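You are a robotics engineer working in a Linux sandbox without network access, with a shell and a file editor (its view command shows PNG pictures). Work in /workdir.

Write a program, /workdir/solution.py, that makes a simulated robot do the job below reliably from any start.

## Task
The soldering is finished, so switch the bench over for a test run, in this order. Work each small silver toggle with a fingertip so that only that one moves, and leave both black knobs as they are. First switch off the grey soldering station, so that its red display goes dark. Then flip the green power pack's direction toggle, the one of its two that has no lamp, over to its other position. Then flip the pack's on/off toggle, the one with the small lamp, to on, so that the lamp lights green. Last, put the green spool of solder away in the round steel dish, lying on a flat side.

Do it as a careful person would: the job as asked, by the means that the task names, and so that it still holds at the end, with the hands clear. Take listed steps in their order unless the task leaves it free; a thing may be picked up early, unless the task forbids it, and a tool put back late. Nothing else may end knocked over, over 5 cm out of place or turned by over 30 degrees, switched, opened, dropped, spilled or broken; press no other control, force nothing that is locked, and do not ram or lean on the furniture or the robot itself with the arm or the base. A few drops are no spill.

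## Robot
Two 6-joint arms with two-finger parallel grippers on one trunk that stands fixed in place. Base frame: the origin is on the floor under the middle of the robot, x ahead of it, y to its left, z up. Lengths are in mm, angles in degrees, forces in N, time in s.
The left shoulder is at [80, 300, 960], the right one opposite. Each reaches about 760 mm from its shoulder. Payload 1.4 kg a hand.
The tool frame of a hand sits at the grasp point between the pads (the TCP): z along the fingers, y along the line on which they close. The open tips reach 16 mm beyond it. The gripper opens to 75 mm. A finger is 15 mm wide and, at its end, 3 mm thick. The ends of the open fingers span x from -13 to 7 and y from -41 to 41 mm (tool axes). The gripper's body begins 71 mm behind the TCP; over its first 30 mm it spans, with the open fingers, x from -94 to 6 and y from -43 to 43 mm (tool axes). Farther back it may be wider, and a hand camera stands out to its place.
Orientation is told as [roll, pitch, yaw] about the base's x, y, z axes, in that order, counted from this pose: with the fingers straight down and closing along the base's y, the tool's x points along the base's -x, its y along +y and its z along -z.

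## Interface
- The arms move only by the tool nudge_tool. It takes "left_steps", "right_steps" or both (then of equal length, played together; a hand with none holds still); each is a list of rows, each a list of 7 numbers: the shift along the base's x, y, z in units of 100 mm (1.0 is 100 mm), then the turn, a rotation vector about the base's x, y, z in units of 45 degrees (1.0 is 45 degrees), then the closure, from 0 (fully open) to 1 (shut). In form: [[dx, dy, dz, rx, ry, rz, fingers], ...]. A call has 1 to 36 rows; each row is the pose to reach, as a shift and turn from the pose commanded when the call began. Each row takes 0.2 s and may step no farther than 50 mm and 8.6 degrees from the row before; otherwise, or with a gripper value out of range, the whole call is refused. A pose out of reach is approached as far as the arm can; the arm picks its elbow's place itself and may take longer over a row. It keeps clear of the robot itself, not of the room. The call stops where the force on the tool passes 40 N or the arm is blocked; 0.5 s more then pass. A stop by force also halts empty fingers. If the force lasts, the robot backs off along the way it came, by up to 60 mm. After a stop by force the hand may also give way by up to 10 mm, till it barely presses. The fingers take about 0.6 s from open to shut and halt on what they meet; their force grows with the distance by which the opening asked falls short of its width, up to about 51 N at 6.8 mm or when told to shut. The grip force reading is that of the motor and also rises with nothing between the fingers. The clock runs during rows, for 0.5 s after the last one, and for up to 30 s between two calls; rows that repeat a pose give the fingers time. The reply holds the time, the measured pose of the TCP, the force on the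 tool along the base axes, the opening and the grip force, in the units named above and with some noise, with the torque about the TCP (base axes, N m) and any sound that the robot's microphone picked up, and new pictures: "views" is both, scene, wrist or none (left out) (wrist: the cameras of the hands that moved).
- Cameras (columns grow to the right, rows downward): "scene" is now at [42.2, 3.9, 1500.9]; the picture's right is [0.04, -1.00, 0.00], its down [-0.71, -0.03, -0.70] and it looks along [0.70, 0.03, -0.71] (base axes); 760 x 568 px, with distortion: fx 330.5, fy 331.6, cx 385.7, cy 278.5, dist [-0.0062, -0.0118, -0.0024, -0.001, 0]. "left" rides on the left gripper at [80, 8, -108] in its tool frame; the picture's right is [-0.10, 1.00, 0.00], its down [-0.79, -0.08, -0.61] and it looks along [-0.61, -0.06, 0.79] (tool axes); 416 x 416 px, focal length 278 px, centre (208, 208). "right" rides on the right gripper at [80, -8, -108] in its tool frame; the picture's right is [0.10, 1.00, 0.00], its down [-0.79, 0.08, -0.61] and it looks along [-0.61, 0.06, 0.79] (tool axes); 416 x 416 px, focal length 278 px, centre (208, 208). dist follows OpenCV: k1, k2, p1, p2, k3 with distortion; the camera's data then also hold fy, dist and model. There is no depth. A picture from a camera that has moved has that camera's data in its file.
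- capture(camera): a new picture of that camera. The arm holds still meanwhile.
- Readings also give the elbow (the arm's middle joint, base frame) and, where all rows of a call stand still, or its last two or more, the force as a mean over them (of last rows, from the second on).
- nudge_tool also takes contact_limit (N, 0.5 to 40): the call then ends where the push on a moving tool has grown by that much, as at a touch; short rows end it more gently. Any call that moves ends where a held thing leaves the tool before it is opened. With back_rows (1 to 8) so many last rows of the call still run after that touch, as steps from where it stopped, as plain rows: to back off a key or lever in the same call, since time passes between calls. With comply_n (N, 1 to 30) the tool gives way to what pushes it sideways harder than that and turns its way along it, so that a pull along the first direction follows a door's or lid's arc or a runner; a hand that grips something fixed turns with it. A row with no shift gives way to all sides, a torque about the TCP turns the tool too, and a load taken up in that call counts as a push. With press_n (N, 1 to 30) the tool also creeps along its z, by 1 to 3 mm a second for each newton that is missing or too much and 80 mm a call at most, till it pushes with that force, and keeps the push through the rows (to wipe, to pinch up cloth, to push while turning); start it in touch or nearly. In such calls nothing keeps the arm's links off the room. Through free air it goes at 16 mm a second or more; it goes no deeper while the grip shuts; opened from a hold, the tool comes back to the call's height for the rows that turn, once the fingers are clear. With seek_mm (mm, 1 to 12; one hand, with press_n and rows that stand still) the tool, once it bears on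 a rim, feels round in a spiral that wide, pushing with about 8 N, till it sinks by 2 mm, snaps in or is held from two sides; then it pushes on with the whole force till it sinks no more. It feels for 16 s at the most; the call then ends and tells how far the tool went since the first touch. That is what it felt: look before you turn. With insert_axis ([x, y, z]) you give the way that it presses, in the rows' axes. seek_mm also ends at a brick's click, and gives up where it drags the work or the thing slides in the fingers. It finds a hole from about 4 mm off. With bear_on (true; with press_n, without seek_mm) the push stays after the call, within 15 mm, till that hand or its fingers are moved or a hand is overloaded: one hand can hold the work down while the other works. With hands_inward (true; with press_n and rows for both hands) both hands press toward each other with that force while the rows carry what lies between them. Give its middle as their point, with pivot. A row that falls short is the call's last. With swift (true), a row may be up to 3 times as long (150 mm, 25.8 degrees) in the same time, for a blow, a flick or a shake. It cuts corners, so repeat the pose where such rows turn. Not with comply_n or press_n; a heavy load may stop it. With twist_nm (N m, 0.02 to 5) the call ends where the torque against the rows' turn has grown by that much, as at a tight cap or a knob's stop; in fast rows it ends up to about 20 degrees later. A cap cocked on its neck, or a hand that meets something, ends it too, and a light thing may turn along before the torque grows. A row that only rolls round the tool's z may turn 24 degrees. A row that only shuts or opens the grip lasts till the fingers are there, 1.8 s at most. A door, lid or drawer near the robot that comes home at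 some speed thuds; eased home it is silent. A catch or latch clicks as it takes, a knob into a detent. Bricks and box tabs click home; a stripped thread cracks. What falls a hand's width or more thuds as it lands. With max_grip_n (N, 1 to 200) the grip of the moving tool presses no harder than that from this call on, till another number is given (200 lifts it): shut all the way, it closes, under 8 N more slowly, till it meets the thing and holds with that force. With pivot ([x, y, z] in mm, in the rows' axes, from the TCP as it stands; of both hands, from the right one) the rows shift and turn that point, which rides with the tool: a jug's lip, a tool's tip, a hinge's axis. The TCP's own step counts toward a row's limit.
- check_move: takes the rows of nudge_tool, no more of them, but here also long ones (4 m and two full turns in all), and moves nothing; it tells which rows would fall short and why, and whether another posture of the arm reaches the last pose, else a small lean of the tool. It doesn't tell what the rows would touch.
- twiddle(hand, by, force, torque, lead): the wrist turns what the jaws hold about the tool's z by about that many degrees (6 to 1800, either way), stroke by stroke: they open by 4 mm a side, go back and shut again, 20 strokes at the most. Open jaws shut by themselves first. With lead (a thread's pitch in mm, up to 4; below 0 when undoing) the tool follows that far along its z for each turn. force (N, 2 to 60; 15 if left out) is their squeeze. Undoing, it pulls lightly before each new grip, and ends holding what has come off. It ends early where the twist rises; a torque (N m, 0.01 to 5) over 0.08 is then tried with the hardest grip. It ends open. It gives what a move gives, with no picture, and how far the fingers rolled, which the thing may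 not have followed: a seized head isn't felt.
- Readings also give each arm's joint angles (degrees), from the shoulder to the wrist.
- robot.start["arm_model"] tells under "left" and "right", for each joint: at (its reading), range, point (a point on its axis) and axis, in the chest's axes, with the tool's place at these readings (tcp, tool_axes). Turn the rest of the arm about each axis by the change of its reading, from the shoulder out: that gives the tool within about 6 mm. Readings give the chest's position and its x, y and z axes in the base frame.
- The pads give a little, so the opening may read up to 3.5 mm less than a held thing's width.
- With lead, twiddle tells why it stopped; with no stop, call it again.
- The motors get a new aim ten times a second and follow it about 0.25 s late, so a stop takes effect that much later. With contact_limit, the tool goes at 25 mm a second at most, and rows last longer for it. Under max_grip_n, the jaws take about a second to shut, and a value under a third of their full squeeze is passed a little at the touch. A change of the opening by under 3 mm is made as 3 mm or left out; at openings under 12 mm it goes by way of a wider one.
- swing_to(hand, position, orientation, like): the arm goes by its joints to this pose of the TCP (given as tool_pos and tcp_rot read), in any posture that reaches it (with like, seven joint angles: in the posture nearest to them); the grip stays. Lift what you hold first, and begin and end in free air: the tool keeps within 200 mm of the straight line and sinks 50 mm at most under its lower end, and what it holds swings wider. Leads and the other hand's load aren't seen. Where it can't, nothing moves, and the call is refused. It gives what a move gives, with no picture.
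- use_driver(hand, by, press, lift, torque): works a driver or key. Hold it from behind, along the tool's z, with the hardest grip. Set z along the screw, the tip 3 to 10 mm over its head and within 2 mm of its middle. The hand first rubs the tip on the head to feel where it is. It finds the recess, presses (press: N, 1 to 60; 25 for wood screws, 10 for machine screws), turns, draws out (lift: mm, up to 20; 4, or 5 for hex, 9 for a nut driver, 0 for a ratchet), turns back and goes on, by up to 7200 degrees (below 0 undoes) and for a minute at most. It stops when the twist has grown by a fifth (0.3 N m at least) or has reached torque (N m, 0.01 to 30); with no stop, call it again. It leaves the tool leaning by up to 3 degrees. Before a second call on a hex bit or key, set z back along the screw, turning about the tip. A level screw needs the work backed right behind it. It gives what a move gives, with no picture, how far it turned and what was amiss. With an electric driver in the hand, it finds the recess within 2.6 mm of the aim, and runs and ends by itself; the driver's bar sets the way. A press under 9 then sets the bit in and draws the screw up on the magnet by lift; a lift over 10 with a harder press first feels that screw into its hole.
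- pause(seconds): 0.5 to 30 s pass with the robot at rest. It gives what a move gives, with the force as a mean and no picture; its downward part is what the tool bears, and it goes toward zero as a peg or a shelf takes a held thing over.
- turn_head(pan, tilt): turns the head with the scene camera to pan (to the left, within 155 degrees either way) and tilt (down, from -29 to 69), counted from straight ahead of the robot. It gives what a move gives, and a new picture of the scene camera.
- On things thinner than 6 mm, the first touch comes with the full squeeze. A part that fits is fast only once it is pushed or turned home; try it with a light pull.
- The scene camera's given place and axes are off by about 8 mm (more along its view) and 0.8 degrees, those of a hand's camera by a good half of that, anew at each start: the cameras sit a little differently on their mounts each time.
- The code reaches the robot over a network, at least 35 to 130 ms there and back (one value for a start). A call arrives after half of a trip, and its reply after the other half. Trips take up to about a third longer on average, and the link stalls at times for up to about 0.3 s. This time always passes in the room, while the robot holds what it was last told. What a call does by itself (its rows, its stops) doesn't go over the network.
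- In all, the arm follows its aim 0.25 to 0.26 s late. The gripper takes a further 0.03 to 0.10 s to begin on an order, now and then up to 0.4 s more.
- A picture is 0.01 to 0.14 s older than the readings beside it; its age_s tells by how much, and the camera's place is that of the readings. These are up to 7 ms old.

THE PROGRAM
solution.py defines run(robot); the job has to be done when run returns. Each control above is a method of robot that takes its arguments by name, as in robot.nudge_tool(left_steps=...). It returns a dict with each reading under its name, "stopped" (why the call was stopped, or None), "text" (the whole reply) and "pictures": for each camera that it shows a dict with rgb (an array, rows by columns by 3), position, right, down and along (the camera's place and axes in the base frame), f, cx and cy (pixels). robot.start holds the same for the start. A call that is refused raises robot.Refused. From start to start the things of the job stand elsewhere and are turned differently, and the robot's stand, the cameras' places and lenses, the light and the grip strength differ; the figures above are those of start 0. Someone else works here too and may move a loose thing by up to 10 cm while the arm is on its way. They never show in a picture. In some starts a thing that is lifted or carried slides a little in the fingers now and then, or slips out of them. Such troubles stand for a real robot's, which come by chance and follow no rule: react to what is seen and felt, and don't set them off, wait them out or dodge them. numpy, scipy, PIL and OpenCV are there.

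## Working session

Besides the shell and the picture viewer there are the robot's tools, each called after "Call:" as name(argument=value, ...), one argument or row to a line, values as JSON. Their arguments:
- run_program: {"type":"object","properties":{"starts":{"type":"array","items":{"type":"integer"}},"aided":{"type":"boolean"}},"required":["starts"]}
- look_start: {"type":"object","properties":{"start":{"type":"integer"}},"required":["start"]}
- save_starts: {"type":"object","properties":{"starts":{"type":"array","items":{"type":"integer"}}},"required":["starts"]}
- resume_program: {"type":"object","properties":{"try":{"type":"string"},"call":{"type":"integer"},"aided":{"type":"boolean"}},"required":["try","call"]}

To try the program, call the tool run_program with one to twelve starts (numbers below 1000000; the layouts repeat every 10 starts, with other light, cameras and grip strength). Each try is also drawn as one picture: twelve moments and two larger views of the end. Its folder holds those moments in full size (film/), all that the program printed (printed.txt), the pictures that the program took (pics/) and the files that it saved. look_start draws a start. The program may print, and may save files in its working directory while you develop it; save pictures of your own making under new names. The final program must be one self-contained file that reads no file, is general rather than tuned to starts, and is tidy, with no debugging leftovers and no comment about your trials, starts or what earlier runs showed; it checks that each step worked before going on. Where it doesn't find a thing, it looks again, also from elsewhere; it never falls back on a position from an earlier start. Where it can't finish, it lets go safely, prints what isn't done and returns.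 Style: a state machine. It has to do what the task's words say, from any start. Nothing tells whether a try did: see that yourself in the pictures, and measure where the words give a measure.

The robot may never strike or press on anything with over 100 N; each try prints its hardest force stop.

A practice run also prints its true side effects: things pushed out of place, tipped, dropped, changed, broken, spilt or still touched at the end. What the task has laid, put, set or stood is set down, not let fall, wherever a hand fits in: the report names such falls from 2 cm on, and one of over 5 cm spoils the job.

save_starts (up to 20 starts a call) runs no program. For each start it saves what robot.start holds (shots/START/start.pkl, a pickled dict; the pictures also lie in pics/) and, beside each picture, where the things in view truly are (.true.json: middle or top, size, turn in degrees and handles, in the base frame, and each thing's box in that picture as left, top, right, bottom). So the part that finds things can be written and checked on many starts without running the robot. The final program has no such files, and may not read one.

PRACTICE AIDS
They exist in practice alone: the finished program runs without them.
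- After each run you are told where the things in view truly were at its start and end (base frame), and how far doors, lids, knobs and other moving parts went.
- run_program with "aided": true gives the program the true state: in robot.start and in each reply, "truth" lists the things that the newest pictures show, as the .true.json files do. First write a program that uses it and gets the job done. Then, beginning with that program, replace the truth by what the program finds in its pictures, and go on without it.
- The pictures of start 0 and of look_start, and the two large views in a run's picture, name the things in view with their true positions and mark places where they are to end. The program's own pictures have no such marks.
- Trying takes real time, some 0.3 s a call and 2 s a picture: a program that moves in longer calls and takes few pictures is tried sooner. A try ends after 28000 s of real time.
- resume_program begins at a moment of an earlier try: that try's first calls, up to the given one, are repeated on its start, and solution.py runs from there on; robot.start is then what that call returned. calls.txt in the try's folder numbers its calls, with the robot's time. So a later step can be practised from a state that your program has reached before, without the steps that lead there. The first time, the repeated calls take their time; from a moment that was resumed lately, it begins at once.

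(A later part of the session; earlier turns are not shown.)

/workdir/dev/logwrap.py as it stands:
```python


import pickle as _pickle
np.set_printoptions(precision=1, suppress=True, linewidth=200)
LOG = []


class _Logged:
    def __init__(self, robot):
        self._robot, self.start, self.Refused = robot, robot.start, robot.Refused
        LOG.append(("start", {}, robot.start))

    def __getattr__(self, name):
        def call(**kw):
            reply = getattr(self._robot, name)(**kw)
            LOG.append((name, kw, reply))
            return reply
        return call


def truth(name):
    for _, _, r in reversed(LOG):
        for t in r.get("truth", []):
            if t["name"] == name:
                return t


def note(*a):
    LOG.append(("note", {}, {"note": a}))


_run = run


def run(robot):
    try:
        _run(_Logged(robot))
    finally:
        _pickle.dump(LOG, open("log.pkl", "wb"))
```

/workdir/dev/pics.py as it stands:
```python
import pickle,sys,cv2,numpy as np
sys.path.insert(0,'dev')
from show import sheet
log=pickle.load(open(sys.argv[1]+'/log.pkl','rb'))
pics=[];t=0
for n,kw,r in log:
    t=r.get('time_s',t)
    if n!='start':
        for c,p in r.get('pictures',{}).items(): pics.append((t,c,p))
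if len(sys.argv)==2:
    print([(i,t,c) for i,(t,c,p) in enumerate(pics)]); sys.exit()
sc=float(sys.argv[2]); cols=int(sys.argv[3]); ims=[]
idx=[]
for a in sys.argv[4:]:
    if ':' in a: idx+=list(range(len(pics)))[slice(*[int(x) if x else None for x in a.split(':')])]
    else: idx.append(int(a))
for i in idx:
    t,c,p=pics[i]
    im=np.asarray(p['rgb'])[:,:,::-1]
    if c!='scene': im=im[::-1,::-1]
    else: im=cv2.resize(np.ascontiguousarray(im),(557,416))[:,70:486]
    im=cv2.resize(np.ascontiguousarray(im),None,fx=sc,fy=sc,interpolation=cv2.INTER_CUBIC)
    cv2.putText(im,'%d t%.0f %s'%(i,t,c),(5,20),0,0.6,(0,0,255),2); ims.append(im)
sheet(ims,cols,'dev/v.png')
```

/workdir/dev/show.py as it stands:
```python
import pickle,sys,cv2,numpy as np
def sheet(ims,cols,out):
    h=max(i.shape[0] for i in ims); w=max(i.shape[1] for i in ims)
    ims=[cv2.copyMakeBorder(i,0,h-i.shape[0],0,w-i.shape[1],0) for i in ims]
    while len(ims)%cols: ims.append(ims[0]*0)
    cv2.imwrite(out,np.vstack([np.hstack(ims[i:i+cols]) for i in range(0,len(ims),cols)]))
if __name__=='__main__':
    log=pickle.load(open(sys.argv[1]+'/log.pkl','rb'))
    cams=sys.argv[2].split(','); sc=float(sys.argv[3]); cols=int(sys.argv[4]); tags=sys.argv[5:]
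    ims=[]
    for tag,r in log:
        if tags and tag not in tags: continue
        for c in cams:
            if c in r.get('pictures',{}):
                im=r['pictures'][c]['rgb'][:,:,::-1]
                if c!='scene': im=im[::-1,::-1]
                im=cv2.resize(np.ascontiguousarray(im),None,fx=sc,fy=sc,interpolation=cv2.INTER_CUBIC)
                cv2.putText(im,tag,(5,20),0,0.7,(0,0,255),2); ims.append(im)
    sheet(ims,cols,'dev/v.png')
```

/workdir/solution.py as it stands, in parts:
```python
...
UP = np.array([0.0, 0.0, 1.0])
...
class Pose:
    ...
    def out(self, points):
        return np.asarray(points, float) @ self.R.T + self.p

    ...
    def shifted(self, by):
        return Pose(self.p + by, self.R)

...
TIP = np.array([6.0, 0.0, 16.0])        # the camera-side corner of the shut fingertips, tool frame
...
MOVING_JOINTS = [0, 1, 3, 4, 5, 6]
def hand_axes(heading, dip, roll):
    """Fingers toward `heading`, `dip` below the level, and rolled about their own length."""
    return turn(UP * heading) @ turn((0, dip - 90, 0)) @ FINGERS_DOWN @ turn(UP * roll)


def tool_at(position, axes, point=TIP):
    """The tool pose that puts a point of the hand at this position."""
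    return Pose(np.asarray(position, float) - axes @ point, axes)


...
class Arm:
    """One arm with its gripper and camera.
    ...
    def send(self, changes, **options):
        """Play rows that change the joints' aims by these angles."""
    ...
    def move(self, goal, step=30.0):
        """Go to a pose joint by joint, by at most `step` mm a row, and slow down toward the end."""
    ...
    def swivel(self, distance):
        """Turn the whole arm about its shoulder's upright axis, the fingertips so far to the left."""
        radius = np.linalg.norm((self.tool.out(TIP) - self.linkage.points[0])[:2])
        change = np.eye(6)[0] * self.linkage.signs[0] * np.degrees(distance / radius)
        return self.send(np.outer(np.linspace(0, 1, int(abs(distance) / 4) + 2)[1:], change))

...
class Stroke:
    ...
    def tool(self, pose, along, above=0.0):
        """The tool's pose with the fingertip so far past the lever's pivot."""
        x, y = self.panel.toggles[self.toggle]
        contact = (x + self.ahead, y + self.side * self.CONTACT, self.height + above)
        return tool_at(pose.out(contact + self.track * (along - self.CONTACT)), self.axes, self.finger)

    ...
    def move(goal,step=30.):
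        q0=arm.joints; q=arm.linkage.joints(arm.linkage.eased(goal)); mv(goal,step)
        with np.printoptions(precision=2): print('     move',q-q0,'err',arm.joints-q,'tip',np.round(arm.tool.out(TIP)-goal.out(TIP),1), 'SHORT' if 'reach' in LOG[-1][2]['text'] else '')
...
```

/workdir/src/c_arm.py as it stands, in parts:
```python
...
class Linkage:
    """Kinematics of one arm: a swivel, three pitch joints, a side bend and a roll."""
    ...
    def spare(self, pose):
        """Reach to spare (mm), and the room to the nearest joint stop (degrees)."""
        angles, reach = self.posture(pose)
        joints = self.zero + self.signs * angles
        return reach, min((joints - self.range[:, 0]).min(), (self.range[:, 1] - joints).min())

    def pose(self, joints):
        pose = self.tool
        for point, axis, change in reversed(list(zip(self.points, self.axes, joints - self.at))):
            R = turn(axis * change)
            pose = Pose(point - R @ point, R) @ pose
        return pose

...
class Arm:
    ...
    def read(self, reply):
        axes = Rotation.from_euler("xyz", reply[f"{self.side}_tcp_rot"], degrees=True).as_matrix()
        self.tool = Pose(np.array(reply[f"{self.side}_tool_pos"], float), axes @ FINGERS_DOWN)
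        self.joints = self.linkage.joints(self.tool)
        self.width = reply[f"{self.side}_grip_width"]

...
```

```bash
cd /workdir && cut -c1-200 runs/008_start0/printed.txt | head -90; python3 dev/pics.py runs/008_start2 1 4 1:
```

```text
mount [-3.1  2.8  4.3] [  78.9    7.2 -107.2]
[ 75.   15.   14.  -90.   11.6  10.7  24.3   1.   67.8]
     move [  2.93  39.64 -25.6  -64.18   8.28  84.94] err [-0.24  0.12  0.33 -0.47 -0.28  0.03] tip [ 0.8  2.1 -2.4] 
hover t 17.1 pose [843.8 129.  924.5] [-2.6 -0.7  0.7] tip [-38.  -25.6  69.2] F [-12.8, 3.3, -3.1] ang 40.0 []
[ 75.   15.   10.  -90.    9.8   9.9  25.4   1.   59.9]
     move [  0.18  15.35 -16.17  -3.25   0.48  -0.89] err [ 0.06  0.29 -0.41  0.43 -0.11 -0.16] tip [-0.1 -1.2 -2.2] 
above t 21.4 pose [843.  131.2 925.9] [-2.8 -0.6  0.3] tip [  1.2 -15.7  21.3] F [9.5, -2.4, -0.7] ang 40.0 []
     move [-0.17 -0.17  5.52 -5.66 -0.    0.14] err [ 0.08 -0.49  0.13 -0.56  0.07  0.11] tip [-0.1 -0.8  8. ] 
     move [-0.08  0.49 -0.13  0.56 -0.07 -0.11] err [-0.    0.39 -0.2   0.22  0.1   0.01] tip [ 0.3  0.3 -4.4] 
     move [ 0.   -0.39  0.2  -0.22 -0.1  -0.01] err [ 0.05  0.11  0.46 -0.37 -0.25 -0.  ] tip [-0.6 -1.4 -3.8] 
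     move [-0.05 -0.11 -0.46  0.37  0.25  0.  ] err [-0.    0.11 -0.64  0.73  0.11 -0.04] tip [0.3 0.3 0.8] 
down t 30.4 pose [843.1 133.8 925.6] [-3.3 -0.4  0.5] tip [  0.7 -16.7   1. ] F [-4.8, 0.2, 0.0] ang 40.0 []
push t 32.1 pose [842.6 131.2 925.6] [-3.4 -0.5  0.2] tip [  1.3 -10.5   3. ] F [2.5, -0.1, -0.5] ang 40.0 []
push t 33.4 pose [842.6 130.9 925.4] [-3.6 -0.6  0.2] tip [ 1.1 -7.6  3.3] F [6.5, -0.2, -1.1] ang 39.7 []
push t 34.7 pose [842.7 130.4 925. ] [-3.6 -0.6 -0. ] tip [ 1.1 -7.5  3.4] F [2.4, 1.4, 0.9] ang 39.2 []
push t 36.0 pose [842.5 130.1 925.3] [-3.7 -0.7 -0.2] tip [ 1.5 -7.3  3.3] F [4.3, 0.4, 0.1] ang 38.4 []
push t 37.2 pose [843.6 130.4 924.8] [-3.6 -0.9  0.1] tip [ 0.6 -6.7  4.1] F [6.2, -0.8, 1.0] ang 38.0 []
push t 38.5 pose [841.8 129.  925.1] [-3.8 -0.5 -0.2] tip [ 2.3 -6.7  3.5] F [-6.0, 2.0, -0.3] ang 35.2 []
push t 39.8 pose [841.7 129.7 924.2] [-3.8 -0.5 -0.2] tip [2.3 3.9 4.1] F [-9.5, 3.3, -0.9] ang -0.0 ['heard: click']
back t 41.9 pose [842.7 134.6 925. ] [-3.8 -0.5  0.2] tip [ 2.4 -0.6  4. ] F [5.9, -2.2, 0.3] ang -0.0 []
     move [ 0.   -0.17 -7.63  7.79  0.    0.  ] err [ 0.01 -0.32 -0.36  0.79  0.11  0.04] tip [-0.7  0.3  4. ] 
up t 44.9 pose [843.5 133.  924. ] [-2.8 -0.9  0.4] tip [ 1.5 -1.1 44.6] F [4.9, -1.6, 0.6] ang -0.0 []
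     move [  0.02 -18.5   24.07  -5.58   0.02   0.  ] err [ 0.03  0.75  0.37 -0.4  -0.    0.16] tip [  1.3  -0.7 -10.8] 
up2 t 47.5 pose [844.  128.8 924.6] [-2.8 -0.6  0.5] tip [-40.  -12.   83.7] F [-7.7, 1.5, -2.0] ang -0.0 []
[ 0.  15.  56.  80.  11.8  9.6 33.9  1.  95.6]
     move [  16.98   -1.87  -20.33   69.95    1.21 -151.41] err [ 0.16 -0.01  1.02 -0.63  0.54  0.4 ] tip [-0.5  0.  -4.3] 
hover t 59.6 pose [639.  110.8 895.6] [-2.1  0.1  3.1] tip [-23.7  -9.   80.5] F [0.2, 0.2, 0.8] ang -0.0 []
[ 0.  20.  56.  80.  12.1 13.3 35.9  1.  95.6]
     move [ 0.4   9.17 -4.46 -3.83  2.3   4.52] err [-0.02  1.99 -3.66  2.28 -0.41 -0.12] tip [-0.  -1.1 -2.5] 
above t 65.3 pose [638.7 112.1 896. ] [-2.2 -0.1  3.1] tip [  1.3 -21.3  22.2] F [-8.0, 5.1, -2.7] ang -0.0 []
     move [  0.    -4.79  14.68 -10.51   0.4    0.11] err [-0.02 -0.21  1.42 -1.17  0.26  0.05] tip [ 0.1  1.1 -4.2] 
     move [ 0.02  0.21 -1.42  1.17 -0.26 -0.05] err [-0.04  0.27 -1.19  1.07  0.03 -0.11] tip [-0.   0.7  2.8] 
     move [ 0.04 -0.27  1.19 -1.07 -0.03  0.11] err [-0.03 -0.45  0.85 -0.91 -0.01 -0.  ] tip [ 1.  -0.3  0.9] 
down t 72.2 pose [639.4 113.5 895.9] [-2.3 -0.2  3.2] tip [  0.9 -20.8   1.1] F [-5.2, 2.1, -0.8] ang -0.0 []
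push t 73.9 pose [640.4 115.7 896.4] [-2.2 -0.2  3.3] tip [ -0.8 -14.2  -1.3] F [-5.9, 3.6, -1.4] ang -0.0 []
push t 75.2 pose [640.4 115.4 897.1] [-2.4 -0.1  3.3] tip [  0.1 -10.1  -3.7] F [4.2, -2.7, 0.7] ang -0.0 []
push t 76.5 pose [640.4 115.5 897. ] [-2.2 -0.2  3.3] tip [-0.5 -8.4  0.6] F [-5.4, 3.1, -2.0] ang 0.8 []
push t 77.9 pose [640.7 115.3 897.3] [-2.4 -0.   3.3] tip [ 1.9 -8.2  1.2] F [9.4, -6.2, 1.6] ang 0.7 []
push t 79.2 pose [640.5 115.7 897.2] [-2.4 -0.   3.4] tip [ 3.4 -8.   0.2] F [-0.1, -2.2, 0.7] ang 1.2 []
push t 80.5 pose [640.7 115.8 897.6] [-2.3  0.1  3.4] tip [ 4.8 -7.4 -0.6] F [4.8, -5.3, 1.6] ang 3.1 []
push t 81.9 pose [640.6 113.8 898.6] [-2.7 -0.   3.2] tip [ 4.   3.1 -1.3] F [8.7, -4.8, 0.9] ang 39.8 ['heard: click']
back t 84.0 pose [639.7 112.  897. ] [-2.6  0.1  2.9] tip [ 0.6 -6.8 -0.7] F [-4.9, 2.8, -0.9] ang 40.0 []
     move [  0.     4.99 -17.75  12.76   0.     0.  ] err [ 0.05  0.56 -1.09  0.77  0.17 -0.06] tip [-0.4  0.3 -0.3] 
up t 86.9 pose [639.8 110.6 898.5] [-2.5 -0.2  3. ] tip [ 0.2 -6.6 32.7] F [6.8, -3.6, 0.9] ang 40.0 []
     move [  0.55 -16.14  18.62  -2.34   0.28   0.5 ] err [ 0.11 -0.35  0.94 -0.51  0.16  0.28] tip [-1.1 -0.2 -1.4] 
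up2 t 89.5 pose [639.8 111.  897.6] [-2.4 -0.   3. ] tip [-43.6   8.1  82.3] F [3.9, -1.6, 1.1] ang 40.0 []
[  0.   15.   64.   80.   21.7  14.1  28.    1.  105.8]
     move [ 1.04  2.34 -6.08  9.97 -6.3  -4.37] err [-0.13  0.44  0.18 -0.29 -0.19 -0.31] tip [ 1.2  0.1 -4.6] 
hover t 94.3 pose [638.  114.2 896.2] [-1.7  0.1  3.4] tip [-29.6  -7.   71.8] F [6.6, -4.6, 1.5] ang 0.0 []
[  0.   15.   64.   80.   21.6  17.   29.4   1.  105.8]
     move [-0.21  7.22 -2.26 -5.31  0.14  0.17] err [ 0.09 -0.6  -0.36  0.47  0.31  0.23] tip [-0.7  0.3  7.3] 
     move [-0.09  0.6   0.36 -0.47 -0.31 -0.23] err [ 0.05  0.21  1.33 -0.94 -0.36 -0.28] tip [-0.7 -1.3 -8.4] 
     move [-0.05 -0.21 -1.33  0.94  0.36  0.28] err [ 0.04 -0.2  -1.84  1.15  0.26  0.33] tip [ 0.5 -0.  10.8] 
     move [-0.04  0.2   1.84 -1.15 -0.26 -0.33] err [-0.01  0.42  0.52 -0.19 -0.28 -0.17] tip [-1.  -0.1 -6.9] 
above t 106.4 pose [638.5 117.  896.3] [-2.2  0.1  3.6] tip [ -0.6 -21.7  17.7] F [10.4, -7.7, 2.7] ang 0.0 []
     move [-0.21 -2.88  9.76 -7.66  0.19 -0.03] err [ 0.1  -0.64  0.78 -0.77  0.03  0.04] tip [ 0.4 -1.3  2.6] 
     move [-0.1   0.64 -0.78  0.77 -0.03 -0.04] err [ 0.    0.27 -0.97  1.   -0.01 -0.02] tip [-0.7  0.4  1.7] 
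     move [-0.   -0.27  0.97 -1.    0.01  0.02] err [-0.08  0.04  0.75 -0.86 -0.04 -0.07] tip [ 0.9  0.3 -3.5] 
     move [ 0.08 -0.04 -0.75  0.86  0.04  0.07] err [-0.03  0.1  -1.17  0.88  0.01  0.31] tip [0.3 0.  4.5] 
down t 115.2 pose [638.6 116.3 895.7] [-1.8 -0.   3.6] tip [ -0.1 -18.3   5.4] F [-4.0, 3.1, -0.8] ang 0.0 []
     move [ 0.11  0.1   1.03 -0.92  0.02 -0.24] err [-0.    0.1   0.86 -0.61  0.02 -0.37] tip [-0.3  0.5 -4.9] 
     move [ 0.   -0.1  -0.86  0.61 -0.02  0.37] err [ 0.03 -0.61 -0.17  0.3   0.11  0.13] tip [-0.2  0.1  6.4] 
     move [-0.03  0.61  0.17 -0.3  -0.11 -0.13] err [ 0.    0.47 -0.23  0.09  0.03 -0.14] tip [ 0.1  0.1 -3.2] 
     move [-0.   -0.47  0.23 -0.09 -0.03  0.14] err [-0.09 -0.31  0.7  -0.51 -0.07  0.27] tip [-0.1  0.7 -0.6] 
down t 123.9 pose [638.7 116.7 896. ] [-1.7 -0.1  3.6] tip [ -0.3 -18.7  -0.6] F [-1.4, 1.1, -1.1] ang -0.0 []
push t 125.6 pose [639.3 117.5 897.1] [-1.9 -0.1  3.7] tip [  0.4 -10.4  -1.4] F [5.5, -3.4, 0.9] ang -0.0 []
push t 126.9 pose [639.3 117.4 896.3] [-1.8 -0.1  3.7] tip [ 0.1 -8.6 -1. ] F [-4.3, 1.2, -1.9] ang 0.6 []
push t 128.2 pose [639.5 117.7 896.9] [-1.8 -0.   3.8] tip [ 1.1 -8.4  1.4] F [5.7, -5.0, 1.4] ang 1.1 []
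push t 129.5 pose [639.1 117.9 897.2] [-1.8  0.1  3.8] tip [ 2.  -8.5  0.5] F [9.5, -6.6, 3.7] ang 1.6 []
push t 130.8 pose [639.4 118.3 896.9] [-1.9  0.   3.8] tip [ 1.8 -7.9  0.8] F [-4.0, 0.3, -1.7] ang 3.9 []
push t 132.2 pose [639.8 116.6 897.5] [-2.1  0.1  3.6] tip [1.9 5.7 1.1] F [1.3, -0.6, 1.4] ang 39.8 ['heard: click']
back t 134.3 pose [638.5 114.  896.6] [-1.9 -0.1  3.4] tip [ 1.3 -6.4 -0. ] F [-0.3, 0.6, -0.6] ang 39.9 []
     move [  0.     4.33 -16.33  12.     0.     0.  ] err [ 0.11  0.27 -0.3   0.53  0.02 -0.25] tip [-1.5 -0.2 -1.5] 
up t 137.2 pose [637.9 113.4 896.7] [-1.9  0.2  3.3] tip [ 0.6 -7.3 33.1] F [-7.0, 4.6, -2.6] ang 39.9 []
     move [  0.46 -13.92  13.95   0.05   0.19   0.43] err [ 0.09  0.02 -0.06  0.02  0.38  0.17] tip [0.  0.3 0.5] 
up2 t 139.9 pose [638.2 113.8 896.9] [-2.   0.2  3.4] tip [-43.    9.   83.5] F [1.7, -0.3, 0.8] ang 39.9 []
```

View /workdir/dev/v.png

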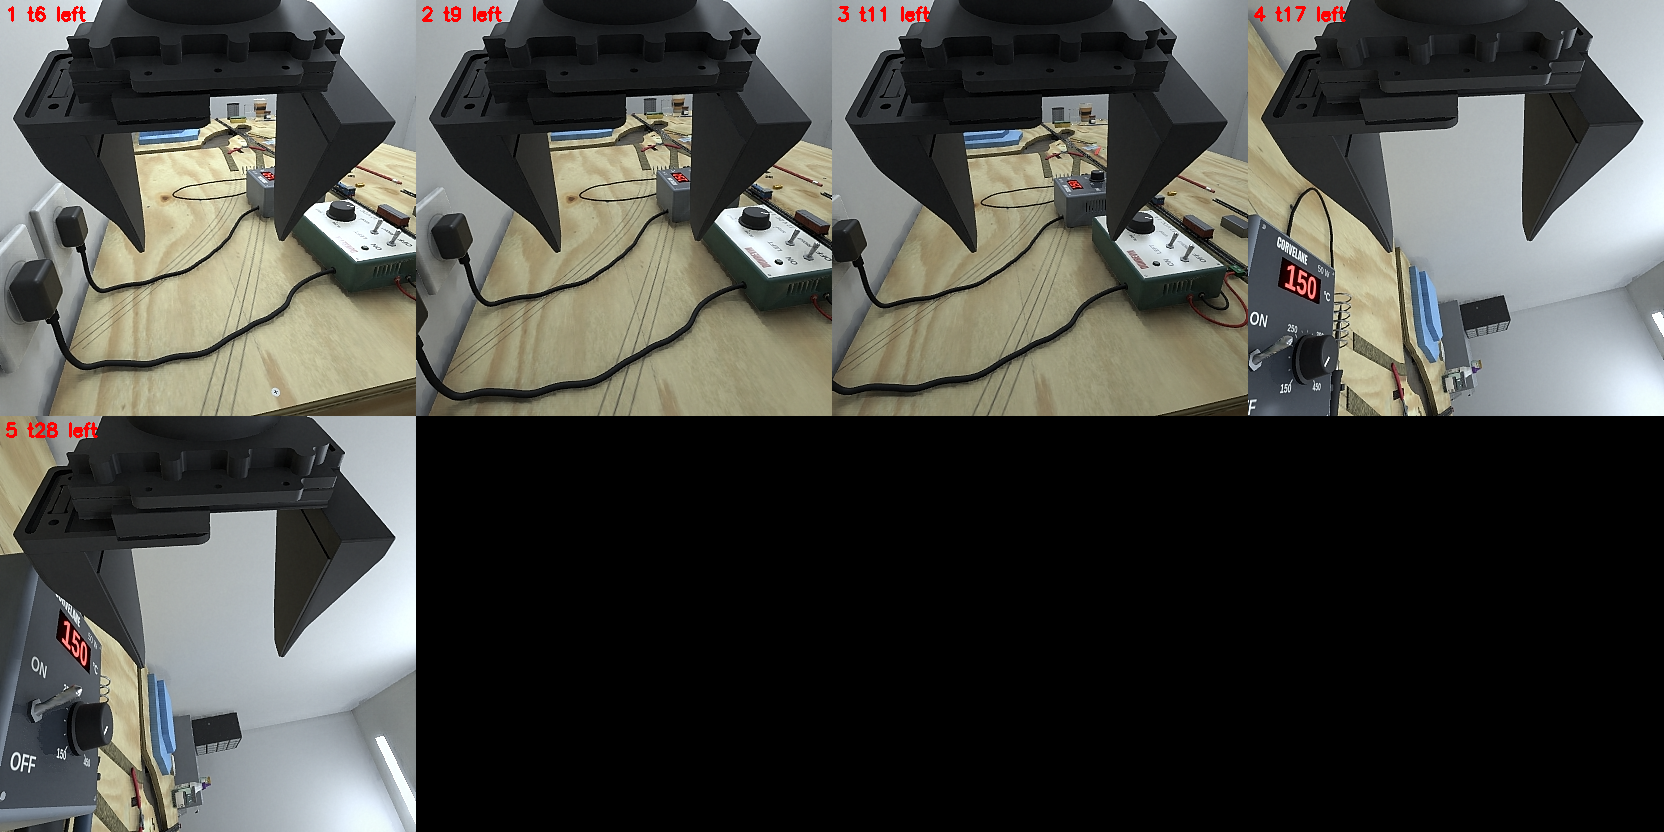

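```bash
cd /workdir && python3 - <<'EOF'
import pickle,glob
exec(''.join(open(f).read() for f in sorted(glob.glob('src/[a-e]_*.py'))))
np.set_printoptions(precision=2,suppress=True,linewidth=200,floatmode='fixed',sign=' ')
st=pickle.load(open('shots/2/start.pkl','rb')); L=Linkage(st,'left')
print(L.range,L.links,L.offset,L.cross,L.zero,L.signs)
d=pickle.load(open('runs/007_start2/id.pkl','rb'))
for n,j,qc,q in d:
    if n=='st' and j in(1,0): print(n,j,qc[:5],(q-qc)[:5],'%.1f'%L.spare(L.pose(qc))[0], '%.2f'%(L.spare(L.pose(q))[0]-L.spare(L.pose(qc))[0]))
log=pickle.load(open('runs/008_start2/log.pkl','rb'))
for n,kw,r in log[-6:]:
    print(n,r.get('text','')[:900] if n=='nudge_tool' else '')
EOF
```

```text
[[-148.00  173.00]
 [ -88.00  118.00]
 [   2.00  175.00]
 [ -88.00   88.00]
 [   2.00  178.00]
 [-118.00  118.00]] [ 263.99  252.21   74.00] 20.000249998437525 [ -43.97   -0.03 -166.31] [  0.00  89.99  13.77 -13.78  90.00   0.00] [-1.00  1.00  1.00  1.00  1.00 -1.00]
st 1 [ 13.26  55.58  49.77  -5.04 102.97] [-0.26  1.12  0.69 -0.34 -0.33] 25.2 0.97
st 1 [ 13.26  55.88  49.77  -5.04 102.97] [-0.26  0.98  0.14  0.16 -0.34] 25.2 0.19
st 1 [ 13.26  56.18  49.77  -5.04 102.97] [-0.27  0.63  0.18  0.16 -0.34] 25.2 0.26
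st 1 [ 13.26  56.48  49.77  -5.04 102.97] [-0.23  0.46  0.01 -0.00 -0.29] 25.2 0.02
st 1 [ 13.26  56.78  49.77  -5.04 102.97] [-0.24  0.00  0.24 -0.17 -0.31] 25.2 0.33
st 1 [ 13.26  57.08  49.77  -5.04 102.97] [-0.21 -0.28  0.40 -0.26 -0.40] 25.2 0.56
st 1 [ 13.26  57.38  49.77  -5.04 102.97] [-0.22 -0.56  0.36 -0.03 -0.39] 25.2 0.50
st 1 [ 13.26  57.68  49.77  -5.04 102.97] [-0.22 -0.82  0.31 -0.02 -0.39] 25.2 0.43
st 1 [ 13.26  57.98  49.77  -5.04 102.97] [-0.19 -0.66  0.23 -0.08 -0.36] 25.2 0.31
st 1 [ 13.26  58.28  49.77  -5.04 102.97] [-0.18 -0.97  0.42 -0.27 -0.35] 25.2 0.59
st 1 [ 13.26  58.58  49.77  -5.04 102.97] [-0.12 -0.76  0.40 -0.35 -0.31] 25.2 0.56
st 1 [ 13.26  58.88  49.77  -5.04 102.97] [-0.12 -0.84  0.28 -0.24 -0.32] 25.2 0.40
st 1 [ 13.26  59.18  49.77  -5.04 102.97] [-0.11 -0.81  0.26 -0.04 -0.29] 25.2 0.36
st 1 [ 13.26  59.48  49.77  -5.04 102.97] [-0.16 -1.03  0.45 -0.42 -0.35] 25.2 0.63
st 1 [ 13.26  59.78  49.77  -5.04 102.97] [-0.15 -1.31  0.76 -0.54 -0.33] 25.2 1.07
st 1 [ 13.26  59.48  49.77  -5.04 102.97] [-0.12 -1.00  0.66 -0.45 -0.30] 25.2 0.93
st 1 [ 13.26  59.18  49.77  -5.04 102.97] [-0.15 -0.61  0.49 -0.27 -0.33] 25.2 0.69
st 1 [ 13.26  58.88  49.77  -5.04 102.97] [-0.14 -0.34  0.49 -0.23 -0.32] 25.2 0.69
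st 1 [ 13.26  58.58  49.77  -5.04 102.97] [-0.10 -0.08  0.40  0.21 -0.28] 25.2 0.56
st 1 [ 13.26  58.28  49.77  -5.04 102.97] [-0.13  0.27  0.29 -0.04 -0.29] 25.2 0.40
st 1 [ 13.26  57.98  49.77  -5.04 102.97] [-0.10  0.60 -0.04  0.26 -0.27] 25.2 -0.05
st 1 [ 13.26  57.68  49.77  -5.04 102.97] [-0.09  0.76  0.20 -0.05 -0.29] 25.2 0.28
st 1 [ 13.26  57.38  49.77  -5.04 102.97] [-0.09  1.04  0.34 -0.38 -0.30] 25.2 0.48
st 1 [ 13.26  57.08  49.77  -5.04 102.97] [-0.08  1.12  0.15 -0.06 -0.28] 25.2 0.20
st 1 [ 13.26  56.78  49.77  -5.04 102.97] [-0.12  1.03  0.32 -0.26 -0.33] 25.2 0.45
st 1 [ 13.26  56.48  49.77  -5.04 102.97] [-0.17  1.19 -0.04  0.24 -0.37] 25.2 -0.05
st 1 [ 13.26  56.18  49.77  -5.04 102.97] [-0.11  1.28 -0.02  0.12 -0.32] 25.2 -0.02
st 1 [ 13.26  55.88  49.77  -5.04 102.97] [-0.17  0.89  0.10  0.19 -0.37] 25.2 0.13
st 1 [ 13.26  55.58  49.77  -5.04 102.97] [-0.13  1.26 -0.08  0.19 -0.33] 25.2 -0.11
st 1 [ 13.26  58.08  49.77  -5.04 102.97] [-0.09 -0.02 -0.98  0.48 -0.41] 25.2 -1.34
st 1 [ 13.26  59.08  49.77  -5.04 102.97] [-0.14 -0.09 -1.04  0.44 -0.33] 25.2 -1.43
st 1 [ 13.26  59.58  49.77  -5.04 102.97] [-0.10 -0.45 -0.66  0.01 -0.41] 25.2 -0.91
st 1 [ 13.26  57.58  49.77  -5.04 102.97] [-0.10  1.59 -1.05  0.47 -0.30] 25.2 -1.44
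st 1 [ 13.26  57.08  49.77  -5.04 102.97] [-0.15  1.94 -1.07  0.43 -0.36] 25.2 -1.46
st 1 [ 13.26  56.08  49.77  -5.04 102.97] [-0.10  1.63 -0.95  0.60 -0.30] 25.2 -1.31
st 1 [ 13.26  57.58  49.77  -5.04 102.97] [-0.08  0.22 -1.18  0.63 -0.30] 25.2 -1.61
st 0 [ 12.26  57.58  49.77  -5.04 102.97] [ 0.23  0.17 -0.27 -0.42 -0.30] 25.2 -0.38
st 0 [ 12.41  57.58  49.77  -5.04 102.97] [ 0.10  0.14 -0.25 -0.42 -0.28] 25.2 -0.35
st 0 [ 12.56  57.58  49.77  -5.04 102.97] [ 0.09  0.03  0.47 -0.72 -0.14] 25.2 0.66
st 0 [ 12.71  57.58  49.77  -5.04 102.97] [ 0.03 -0.05  0.61 -0.77 -0.15] 25.2 0.86
st 0 [ 12.86  57.58  49.77  -5.04 102.97] [-0.06  0.10  0.30 -0.62 -0.18] 25.2 0.42
st 0 [ 13.01  57.58  49.77  -5.04 102.97] [-0.16  0.14  0.22 -0.58 -0.14] 25.2 0.31
st 0 [ 13.16  57.58  49.77  -5.04 102.97] [-0.22  0.06  0.38 -0.65 -0.15] 25.2 0.54
st 0 [ 13.31  57.58  49.77  -5.04 102.97] [-0.14  0.08  0.30 -0.59 -0.12] 25.2 0.42
st 0 [ 13.46  57.58  49.77  -5.04 102.97] [-0.26  0.09  0.27 -0.58 -0.18] 25.2 0.37
st 0 [ 13.61  57.58  49.77  -5.04 102.97] [-0.26 -0.05  0.56 -0.72 -0.14] 25.2 0.78
st 0 [ 13.76  57.58  49.77  -5.04 102.97] [-0.16 -0.00  0.45 -0.65 -0.09] 25.2 0.63
st 0 [ 13.91  57.58  49.77  -5.04 102.97] [-0.25  0.03  0.35 -0.60 -0.32] 25.2 0.49
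st 0 [ 14.06  57.58  49.77  -5.04 102.97] [-0.25  0.04  0.37 -0.63 -0.27] 25.2 0.52
st 0 [ 14.21  57.58  49.77  -5.04 102.97] [-0.20  0.06  0.33 -0.60 -0.18] 25.2 0.46
st 0 [ 14.36  57.58  49.77  -5.04 102.97] [-0.14  0.06  0.37 -0.64 -0.07] 25.2 0.52
st 0 [ 14.21  57.58  49.77  -5.04 102.97] [-0.05  0.07  0.29 -0.57 -0.13] 25.2 0.40
st 0 [ 14.06  57.58  49.77  -5.04 102.97] [-0.04 -0.01  0.39 -0.60 -0.16] 25.2 0.55
st 0 [ 13.91  57.58  49.77  -5.04 102.97] [ 0.05  0.01  0.35 -0.57 -0.13] 25.2 0.49
st 0 [ 13.76  57.58  49.77  -5.04 102.97] [ 0.15  0.14  0.11 -0.45  0.02] 25.2 0.15
st 0 [ 13.61  57.58  49.77  -5.04 102.97] [ 0.28  0.05  0.31 -0.57  0.09] 25.2 0.44
st 0 [ 13.46  57.58  49.77  -5.04 102.97] [ 0.18 -0.01  0.40 -0.59 -0.05] 25.2 0.55
st 0 [ 13.31  57.58  49.77  -5.04 102.97] [ 0.14  0.11  0.19 -0.51 -0.04] 25.2 0.27
st 0 [ 13.16  57.58  49.77  -5.04 102.97] [ 0.21  0.13  0.18 -0.51  0.07] 25.2 0.25
st 0 [ 13.01  57.58  49.77  -5.04 102.97] [ 0.25  0.15  0.05 -0.40  0.06] 25.2 0.07
st 0 [ 12.86  57.58  49.77  -5.04 102.97] [ 0.24  0.10  0.14 -0.44  0.01] 25.2 0.20
st 0 [ 12.71  57.58  49.77  -5.04 102.97] [ 0.15  0.21 -0.05 -0.37 -0.04] 25.2 -0.07
st 0 [ 12.56  57.58  49.77  -5.04 102.97] [ 0.22  0.18  0.02 -0.39  0.20] 25.2 0.02
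st 0 [ 12.41  57.58  49.77  -5.04 102.97] [ 0.18  0.18  0.01 -0.40  0.00] 25.2 0.02
st 0 [ 12.26  57.58  49.77  -5.04 102.97] [ 0.19  0.15  0.04 -0.39  0.05] 25.2 0.05
st 0 [ 13.51  57.58  49.77  -5.04 102.97] [-0.47  0.13  0.08 -0.52  0.05] 25.2 0.11
st 0 [ 14.01  57.58  49.77  -5.04 102.97] [-0.27  0.15  0.12 -0.58 -0.05] 25.2 0.17
st 0 [ 14.26  57.58  49.77  -5.04 102.97] [-0.37  0.21 -0.29 -0.33  0.00] 25.2 -0.41
st 0 [ 13.26  57.58  49.77  -5.04 102.97] [ 0.27  0.07  0.06 -0.44 -0.06] 25.2 0.08
st 0 [ 13.01  57.58  49.77  -5.04 102.97] [ 0.06  0.09 -0.02 -0.39 -0.11] 25.2 -0.02
st 0 [ 12.51  57.58  49.77  -5.04 102.97] [ 0.16  0.08 -0.08 -0.22 -0.12] 25.2 -0.10
st 0 [ 13.26  57.58  49.77  -5.04 102.97] [-0.31  0.13 -0.16 -0.18 -0.14] 25.2 -0.22
nudge_tool time_s: 20.9
left_tool_pos: [805.2, 75.8, 1021.1]
left_tcp_rot: [-89.3, 0.5, 86.2]
left_wrist_force: [-3.1, 0.9, 2.5]
left_wrist_torque: [-0.07, -0.16, 0.04]
left_grip_width: 75.0
left_finger_force: 0.1
left_joint angles: [16.2, 82.0, 0.0, 15.6, -6.9, 102.5, 90.7]
left_elbow: [329.9, 221.0, 996.9]
right_tool_pos: [396.3, -299.9, 884.1]
right_tcp_rot: [0.0, 0.2, 0.3]
right_wrist_force: [-0.4, -0.5, 0.5]
right_wrist_torque: [0.01, -0.03, 0.0]
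right_grip_width: 75.0
right_finger_force: 0.1
right_joint angles: [0.0, 26.8, 0.0, 93.4, 60.0, 90.0, -0.2]
right_elbow: [199.1, -300.1, 1195.9]
left joints allow a turn about the tool's z of: [0.0, -20.0]
chest position: [-0.1, -0.0, 960.2]
chest axes: [[1.0, 0.0, 0.0], [0.0, 1.0, 0.0], [0.0, 0.0, 1.0]]
head pan, tilt: [-0.1, 42.1]
nudge_tool time_s: 23.3
left_tool_pos: [806.2, 76.2, 979.6]
left_tcp_rot: [-85.0, 0.1, 86.6]
left_wrist_force: [4.9, -1.5, -0.8]
left_wrist_torque: [-0.03, -0.03, 0.0]
left_grip_width: 75.0
left_finger_force: 0.1
left_joint angles: [16.3, 82.7, 0.0, 19.4, -7.0, 102.8, 91.2]
left_elbow: [331.0, 221.0, 993.0]
right_tool_pos: [396.3, -299.9, 884.1]
right_tcp_rot: [0.0, 0.2, 0.3]
right_wrist_force: [-0.6, -0.3, 0.1]
right_wrist_torque: [-0.01, 0.0, 0.04]
right_grip_width: 75.0
right_finger_force: 0.2
right_joint angles: [0.0, 26.8, 0.0, 93.4, 60.0, 90.0, -0.2]
right_elbow: [199.1, -300.1, 1195.9]
left joints allow a turn about the tool's z of: [10.0, -20.0]
chest position: [-0.1, -0.0, 960.2]
chest axes: [[1.0, 0.0, 0.0], [0.0, 1.0, 0.0], [0.0, 0.0, 1.0]]
head pan, tilt: [-0.1, 42.1]
nudge_tool time_s: 25.7
left_tool_pos: [806.2, 76.2, 989.1]
left_tcp_rot: [-86.2, -0.2, 86.1]
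left_wrist_force: [4.6, -1.5, -2.1]
left_wrist_torque: [0.05, 0.03, 0.01]
left_grip_width: 75.0
left_finger_force: 0.1
left_joint angles: [16.1, 82.5, 0.0, 18.8, -7.3, 102.2, 90.6]
left_elbow: [331.1, 222.0, 995.1]
right_tool_pos: [396.3, -299.9, 884.1]
right_tcp_rot: [0.0, 0.2, 0.3]
right_wrist_force: [-0.8, 0.1, 0.3]
right_wrist_torque: [0.01, 0.01, -0.01]
right_grip_width: 75.0
right_finger_force: 0.0
right_joint angles: [0.0, 26.8, 0.0, 93.4, 60.0, 90.0, -0.2]
right_elbow: [199.1, -300.1, 1195.9]
left joints allow a turn about the tool's z of: [10.0, -20.0]
chest position: [-0.1, -0.0, 960.2]
chest axes: [[1.0, 0.0, 0.0], [0.0, 1.0, 0.0], [0.0, 0.0, 1.0]]
head pan, tilt: [-0.1, 42.1]
nudge_tool time_s: 27.6
left_tool_pos: [805.7, 77.3, 1007.6]
left_tcp_rot: [-87.5, 0.6, 86.5]
left_wrist_force: [4.0, -2.0, 0.0]
left_wrist_torque: [0.06, 0.18, 0.01]
left_grip_width: 75.0
left_finger_force: 0.0
left_joint angles: [16.1, 81.4, 0.0, 18.2, -7.0, 102.6, 91.1]
left_elbow: [330.1, 222.0, 998.8]
right_tool_pos: [396.3, -299.9, 884.1]
right_tcp_rot: [0.0, 0.2, 0.3]
right_wrist_force: [-0.3, 0.5, 0.7]
right_wrist_torque: [0.02, -0.03, 0.02]
right_grip_width: 75.0
right_finger_force: 0.0
right_joint angles: [0.0, 26.8, 0.0, 93.4, 60.0, 90.0, -0.2]
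right_elbow: [199.1, -300.1, 1195.9]
left joints allow a turn about the tool's z of: [10.0, -20.0]
chest position: [-0.1, -0.0, 960.2]
chest axes: [[1.0, 0.0, 0.0], [0.0, 1.0, 0.0], [0.0, 0.0, 1.0]]
head pan, tilt: [-0.1, 42.1]
capture 
note 
```

```bash
cd /workdir && cat > dev/exp4.py <<'EOF'

def run(robot):
    arm=Arm(robot,'left'); L=arm.linkage
    Arm.SLACK=np.array([0.15,0.75,0.15,0.25,0.25,0.25])
    arm.move(arm.tool.shifted(UP*100))
    arm.move(tool_at((600,200,1080),hand_axes(0,40,-40)))
    def show(tag):
        r=LOG[-1][2]; q=np.array(r['left_joint angles'])[MOVING_JOINTS]
        print(tag,q,'tip',arm.tool.out(TIP),'spare %.1f'%L.spare(arm.tool)[0],[l for l in r['text'].split('\n') if 'reach' in l or 'short' in l])
    for flex in (24,14,8,3):
        q=np.array([16,80-flex/2,13.77+flex,-7-flex/2,102.5,90.])
        L.eased=lambda p:p
        for k in range(3): arm.move(L.pose(q),15); show('goal %d'%flex)
        for k in range(4): arm.send(np.zeros((2,6))); show('zero')
        for k in range(7): arm.send(np.outer([.5,1],[0,0.4,0,0,0,0])); show('J2')
        arm.send(np.outer([.5,1],[0,-0.6,0,0,0,0])); show('park')
        for k in range(4): arm.swivel(-5); show('J1')
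        for k in range(4): arm.swivel(35*(-1)**k); show('J1 long')
EOF
cat src/[a-e]_*.py dev/exp4.py dev/logwrap.py > solution.py
```

```text
(no output)
```

Call:
run_program(
  starts=[2],
  aided=true,
)

```text
start 2: the program ran to its end; ended at 138 s after 95 calls; force stops 0; side effects: none; picture: runs/009_start2/film.png
truly, at the start (base frame, mm): direction switch middle [611.0, 42.0, 914.0], turned to -0.0 degrees (shut 0.0, open 40.0); power pack switch middle [580.0, 42.0, 914.0], turned to -0.0 degrees (shut 0.0, open 40.0); spool of solder middle [740.0, -391.0, 866.0], turned 128.0 degrees; parts dish top [553.0, -203.0, 864.0], turned -169.0 degrees; power pack cord middle [538.0, 298.0, 863.0]; steel parts dish middle [553.0, -203.0, 871.0], turned -169.0 degrees; power pack plug middle [520.0, 448.0, 960.0], turned 0.0 degrees; soldering station plug middle [630.0, 448.0, 960.0], turned 0.0 degrees; soldering station cord middle [690.0, 303.0, 862.0]; red feeder wire middle [546.0, 3.0, 854.0]; steel gluing weight middle [700.0, -150.0, 860.0], turned 0.0 degrees; black feeder wire middle [568.0, -4.0, 854.0]; power pack middle [640.0, 60.0, 876.0], turned 0.0 degrees; throttle knob middle [670.0, 58.0, 911.0], turned to 0.0 degrees (shut 0.0, open 270.0); brown box van middle [700.0, -69.0, 869.0], turned 0.0 degrees; medium track section middle [780.0, -215.0, 851.0], turned 0.0 degrees
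truly, at the end (base frame, mm): direction switch middle [611.0, 42.0, 914.0], turned to -0.0 degrees (shut 0.0, open 40.0); power pack switch middle [580.0, 42.0, 914.0], turned to -0.0 degrees (shut 0.0, open 40.0); spool of solder middle [740.0, -391.0, 866.0], turned 128.0 degrees; parts dish top [553.0, -203.0, 864.0], turned -169.0 degrees; temperature knob middle [849.0, 60.0, 929.0], turned to 0.0 degrees (shut 0.0, open 270.0); soldering station middle [835.0, 80.0, 885.0], turned 0.0 degrees; throttle knob middle [670.0, 58.0, 911.0], turned to 0.0 degrees (shut 0.0, open 270.0); steel parts dish middle [553.0, -203.0, 871.0], turned -169.0 degrees; power pack middle [640.0, 60.0, 876.0], turned 0.0 degrees; blue shunter loco middle [840.0, -69.0, 869.0], turned 0.0 degrees; soldering iron middle [951.0, 37.0, 891.0], turned 1.0 degrees; brown box van middle [700.0, -69.0, 869.0], turned 0.0 degrees; soldering iron stand middle [950.0, 46.0, 881.0], turned 0.0 degrees; soldering iron cord middle [974.0, 145.0, 855.0]; brass track gauge middle [880.0, -140.0, 855.0], turned 0.0 degrees; steel gluing weight middle [700.0, -150.0, 860.0], turned 0.0 degrees
truly, parts that move: direction switch turns from 0 (shut) to 40 (open) degrees: -0 at the start, -0 to -0 on the way, -0 at the end; power pack switch turns from 0 (shut) to 40 (open) degrees: -0 at the start, -0 to -0 on the way, -0 at the end; throttle knob turns from 0 (shut) to 270 (open) degrees: 0 at the start, 0 to 0 on the way, 0 at the end; temperature knob turns from 0 (shut) to 270 (open) degrees: 0 at the start, 0 to 0 on the way, 0 at the end
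 815.9   59.8 1035.6] spare 0.9 []
J1 [ 17.4  77.2  23.9 -12.8 102.7  89.9] tip [ 813.7   55.4 1037.9] spare 1.8 []
J1 long [ 15.3  78.3  21.3 -10.7 102.7  90. ] tip [ 822.5   82.4 1036.9] spare 0.9 []
J1 long [ 17.3  77.2  24.3 -12.7 102.9  90.1] tip [ 813.9   55.8 1034.1] spare 2.0 []
J1 long [ 15.2  77.5  23.2 -12.1 102.8  90. ] tip [ 822.5   84.1 1036.5] spare 1.6 []
J1 long [ 17.4  77.3  23.2 -11.8 102.9  90.1] tip [ 813.6   55.5 1038.9] spare 1.5 []
goal 3 [ 16.2  80.1  15.1  -6.8 102.3  89.9] tip [ 818.1   69.7 1050.8] spare -0.2 []
goal 3 [ 16.1  74.4  24.8 -13.5 102.6  90. ] tip [ 814.6   73.3 1070.3] spare 2.3 []
goal 3 [ 15.9  77.4  15.8  -8.4 102.5  89.9] tip [ 814.6   75.5 1088.1] spare 0.0 []
zero [ 15.9  77.3  16.7  -8.3 102.5  90. ] tip [ 815.4   75.3 1081. ] spare 0.1 []
zero [ 15.9  77.3  16.   -8.2 102.5  90. ] tip [ 814.9   75.7 1086.7] spare -0.1 []
zero [ 15.9  77.3  16.   -8.2 102.5  90. ] tip [ 814.9   75.7 1086.7] spare -0.1 []
zero [ 15.9  77.3  16.   -8.2 102.5  90. ] tip [ 814.9   75.8 1086.8] spare -0.1 []
J2 [ 15.9  78.1  15.7  -8.2 102.5  90. ] tip [ 816.3   75.2 1078.4] spare -0.2 []
J2 [ 15.9  80.5  17.1  -7.2 102.5  90. ] tip [ 821.1   73.6 1028.4] spare 0.1 ['left hand out of reach, approached as far as the arm can: row 2 (row 2: the arm is stretched; short by 4.0 mm and 0.0 degrees)']
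J2 [ 16.   79.6  16.9  -7.8 102.5  90. ] tip [ 819.5   73.1 1045.5] spare 0.1 []
J2 [ 15.9  78.2  16.7  -9.9 102.5  90. ] tip [ 816.5   74.9 1076.9] spare 0.2 []
J2 [ 15.9  78.6  16.6  -9.4 102.5  90. ] tip [ 817.6   74.2 1067.9] spare 0.1 []
J2 [ 15.9  80.8  17.2  -6.8 102.6  90.1] tip [ 821.2   73.2 1022.3] spare 0.2 []
J2 [ 15.9  79.5  19.4  -9.3 102.5  90. ] tip [ 820.7   73.3 1031. ] spare 0.6 []
park [ 16.   79.1  20.2 -10.1 102.5  90. ] tip [ 820.3   73.1 1033.2] spare 0.8 []
J1 [ 16.1  79.   19.1  -9.3 102.6  90. ] tip [ 819.2   70.7 1040.5] spare 0.4 []
J1 [ 16.3  78.7  18.7  -9.3 102.4  90. ] tip [ 817.4   68.  1048. ] spare 0.6 []
J1 [ 16.7  78.5  16.8  -9.  102.4  90.1] tip [ 814.1   63.1 1067.3] spare 0.1 []
J1 [ 17.2  79.5  17.5  -8.3 102.5  90.1] tip [ 814.8   56.4 1043.8] spare -0.0 []
J1 long [ 15.   80.6  15.8  -7.8 102.5  90. ] tip [ 823.8   85.3 1042. ] spare -0.0 []
J1 long [ 17.2  81.2  15.8  -7.5 102.6  90.1] tip [ 815.8   56.5 1032.2] spare 0.3 []
J1 long [ 15.1  79.7  20.2  -8.3 102.6  89.9] tip [ 824.4   84.6 1017.1] spare 0.6 []
J1 long [ 17.2  79.3  20.4  -9.2 102.6  90. ] tip [ 815.5   56.6 1025.4] spare 0.9 []
```

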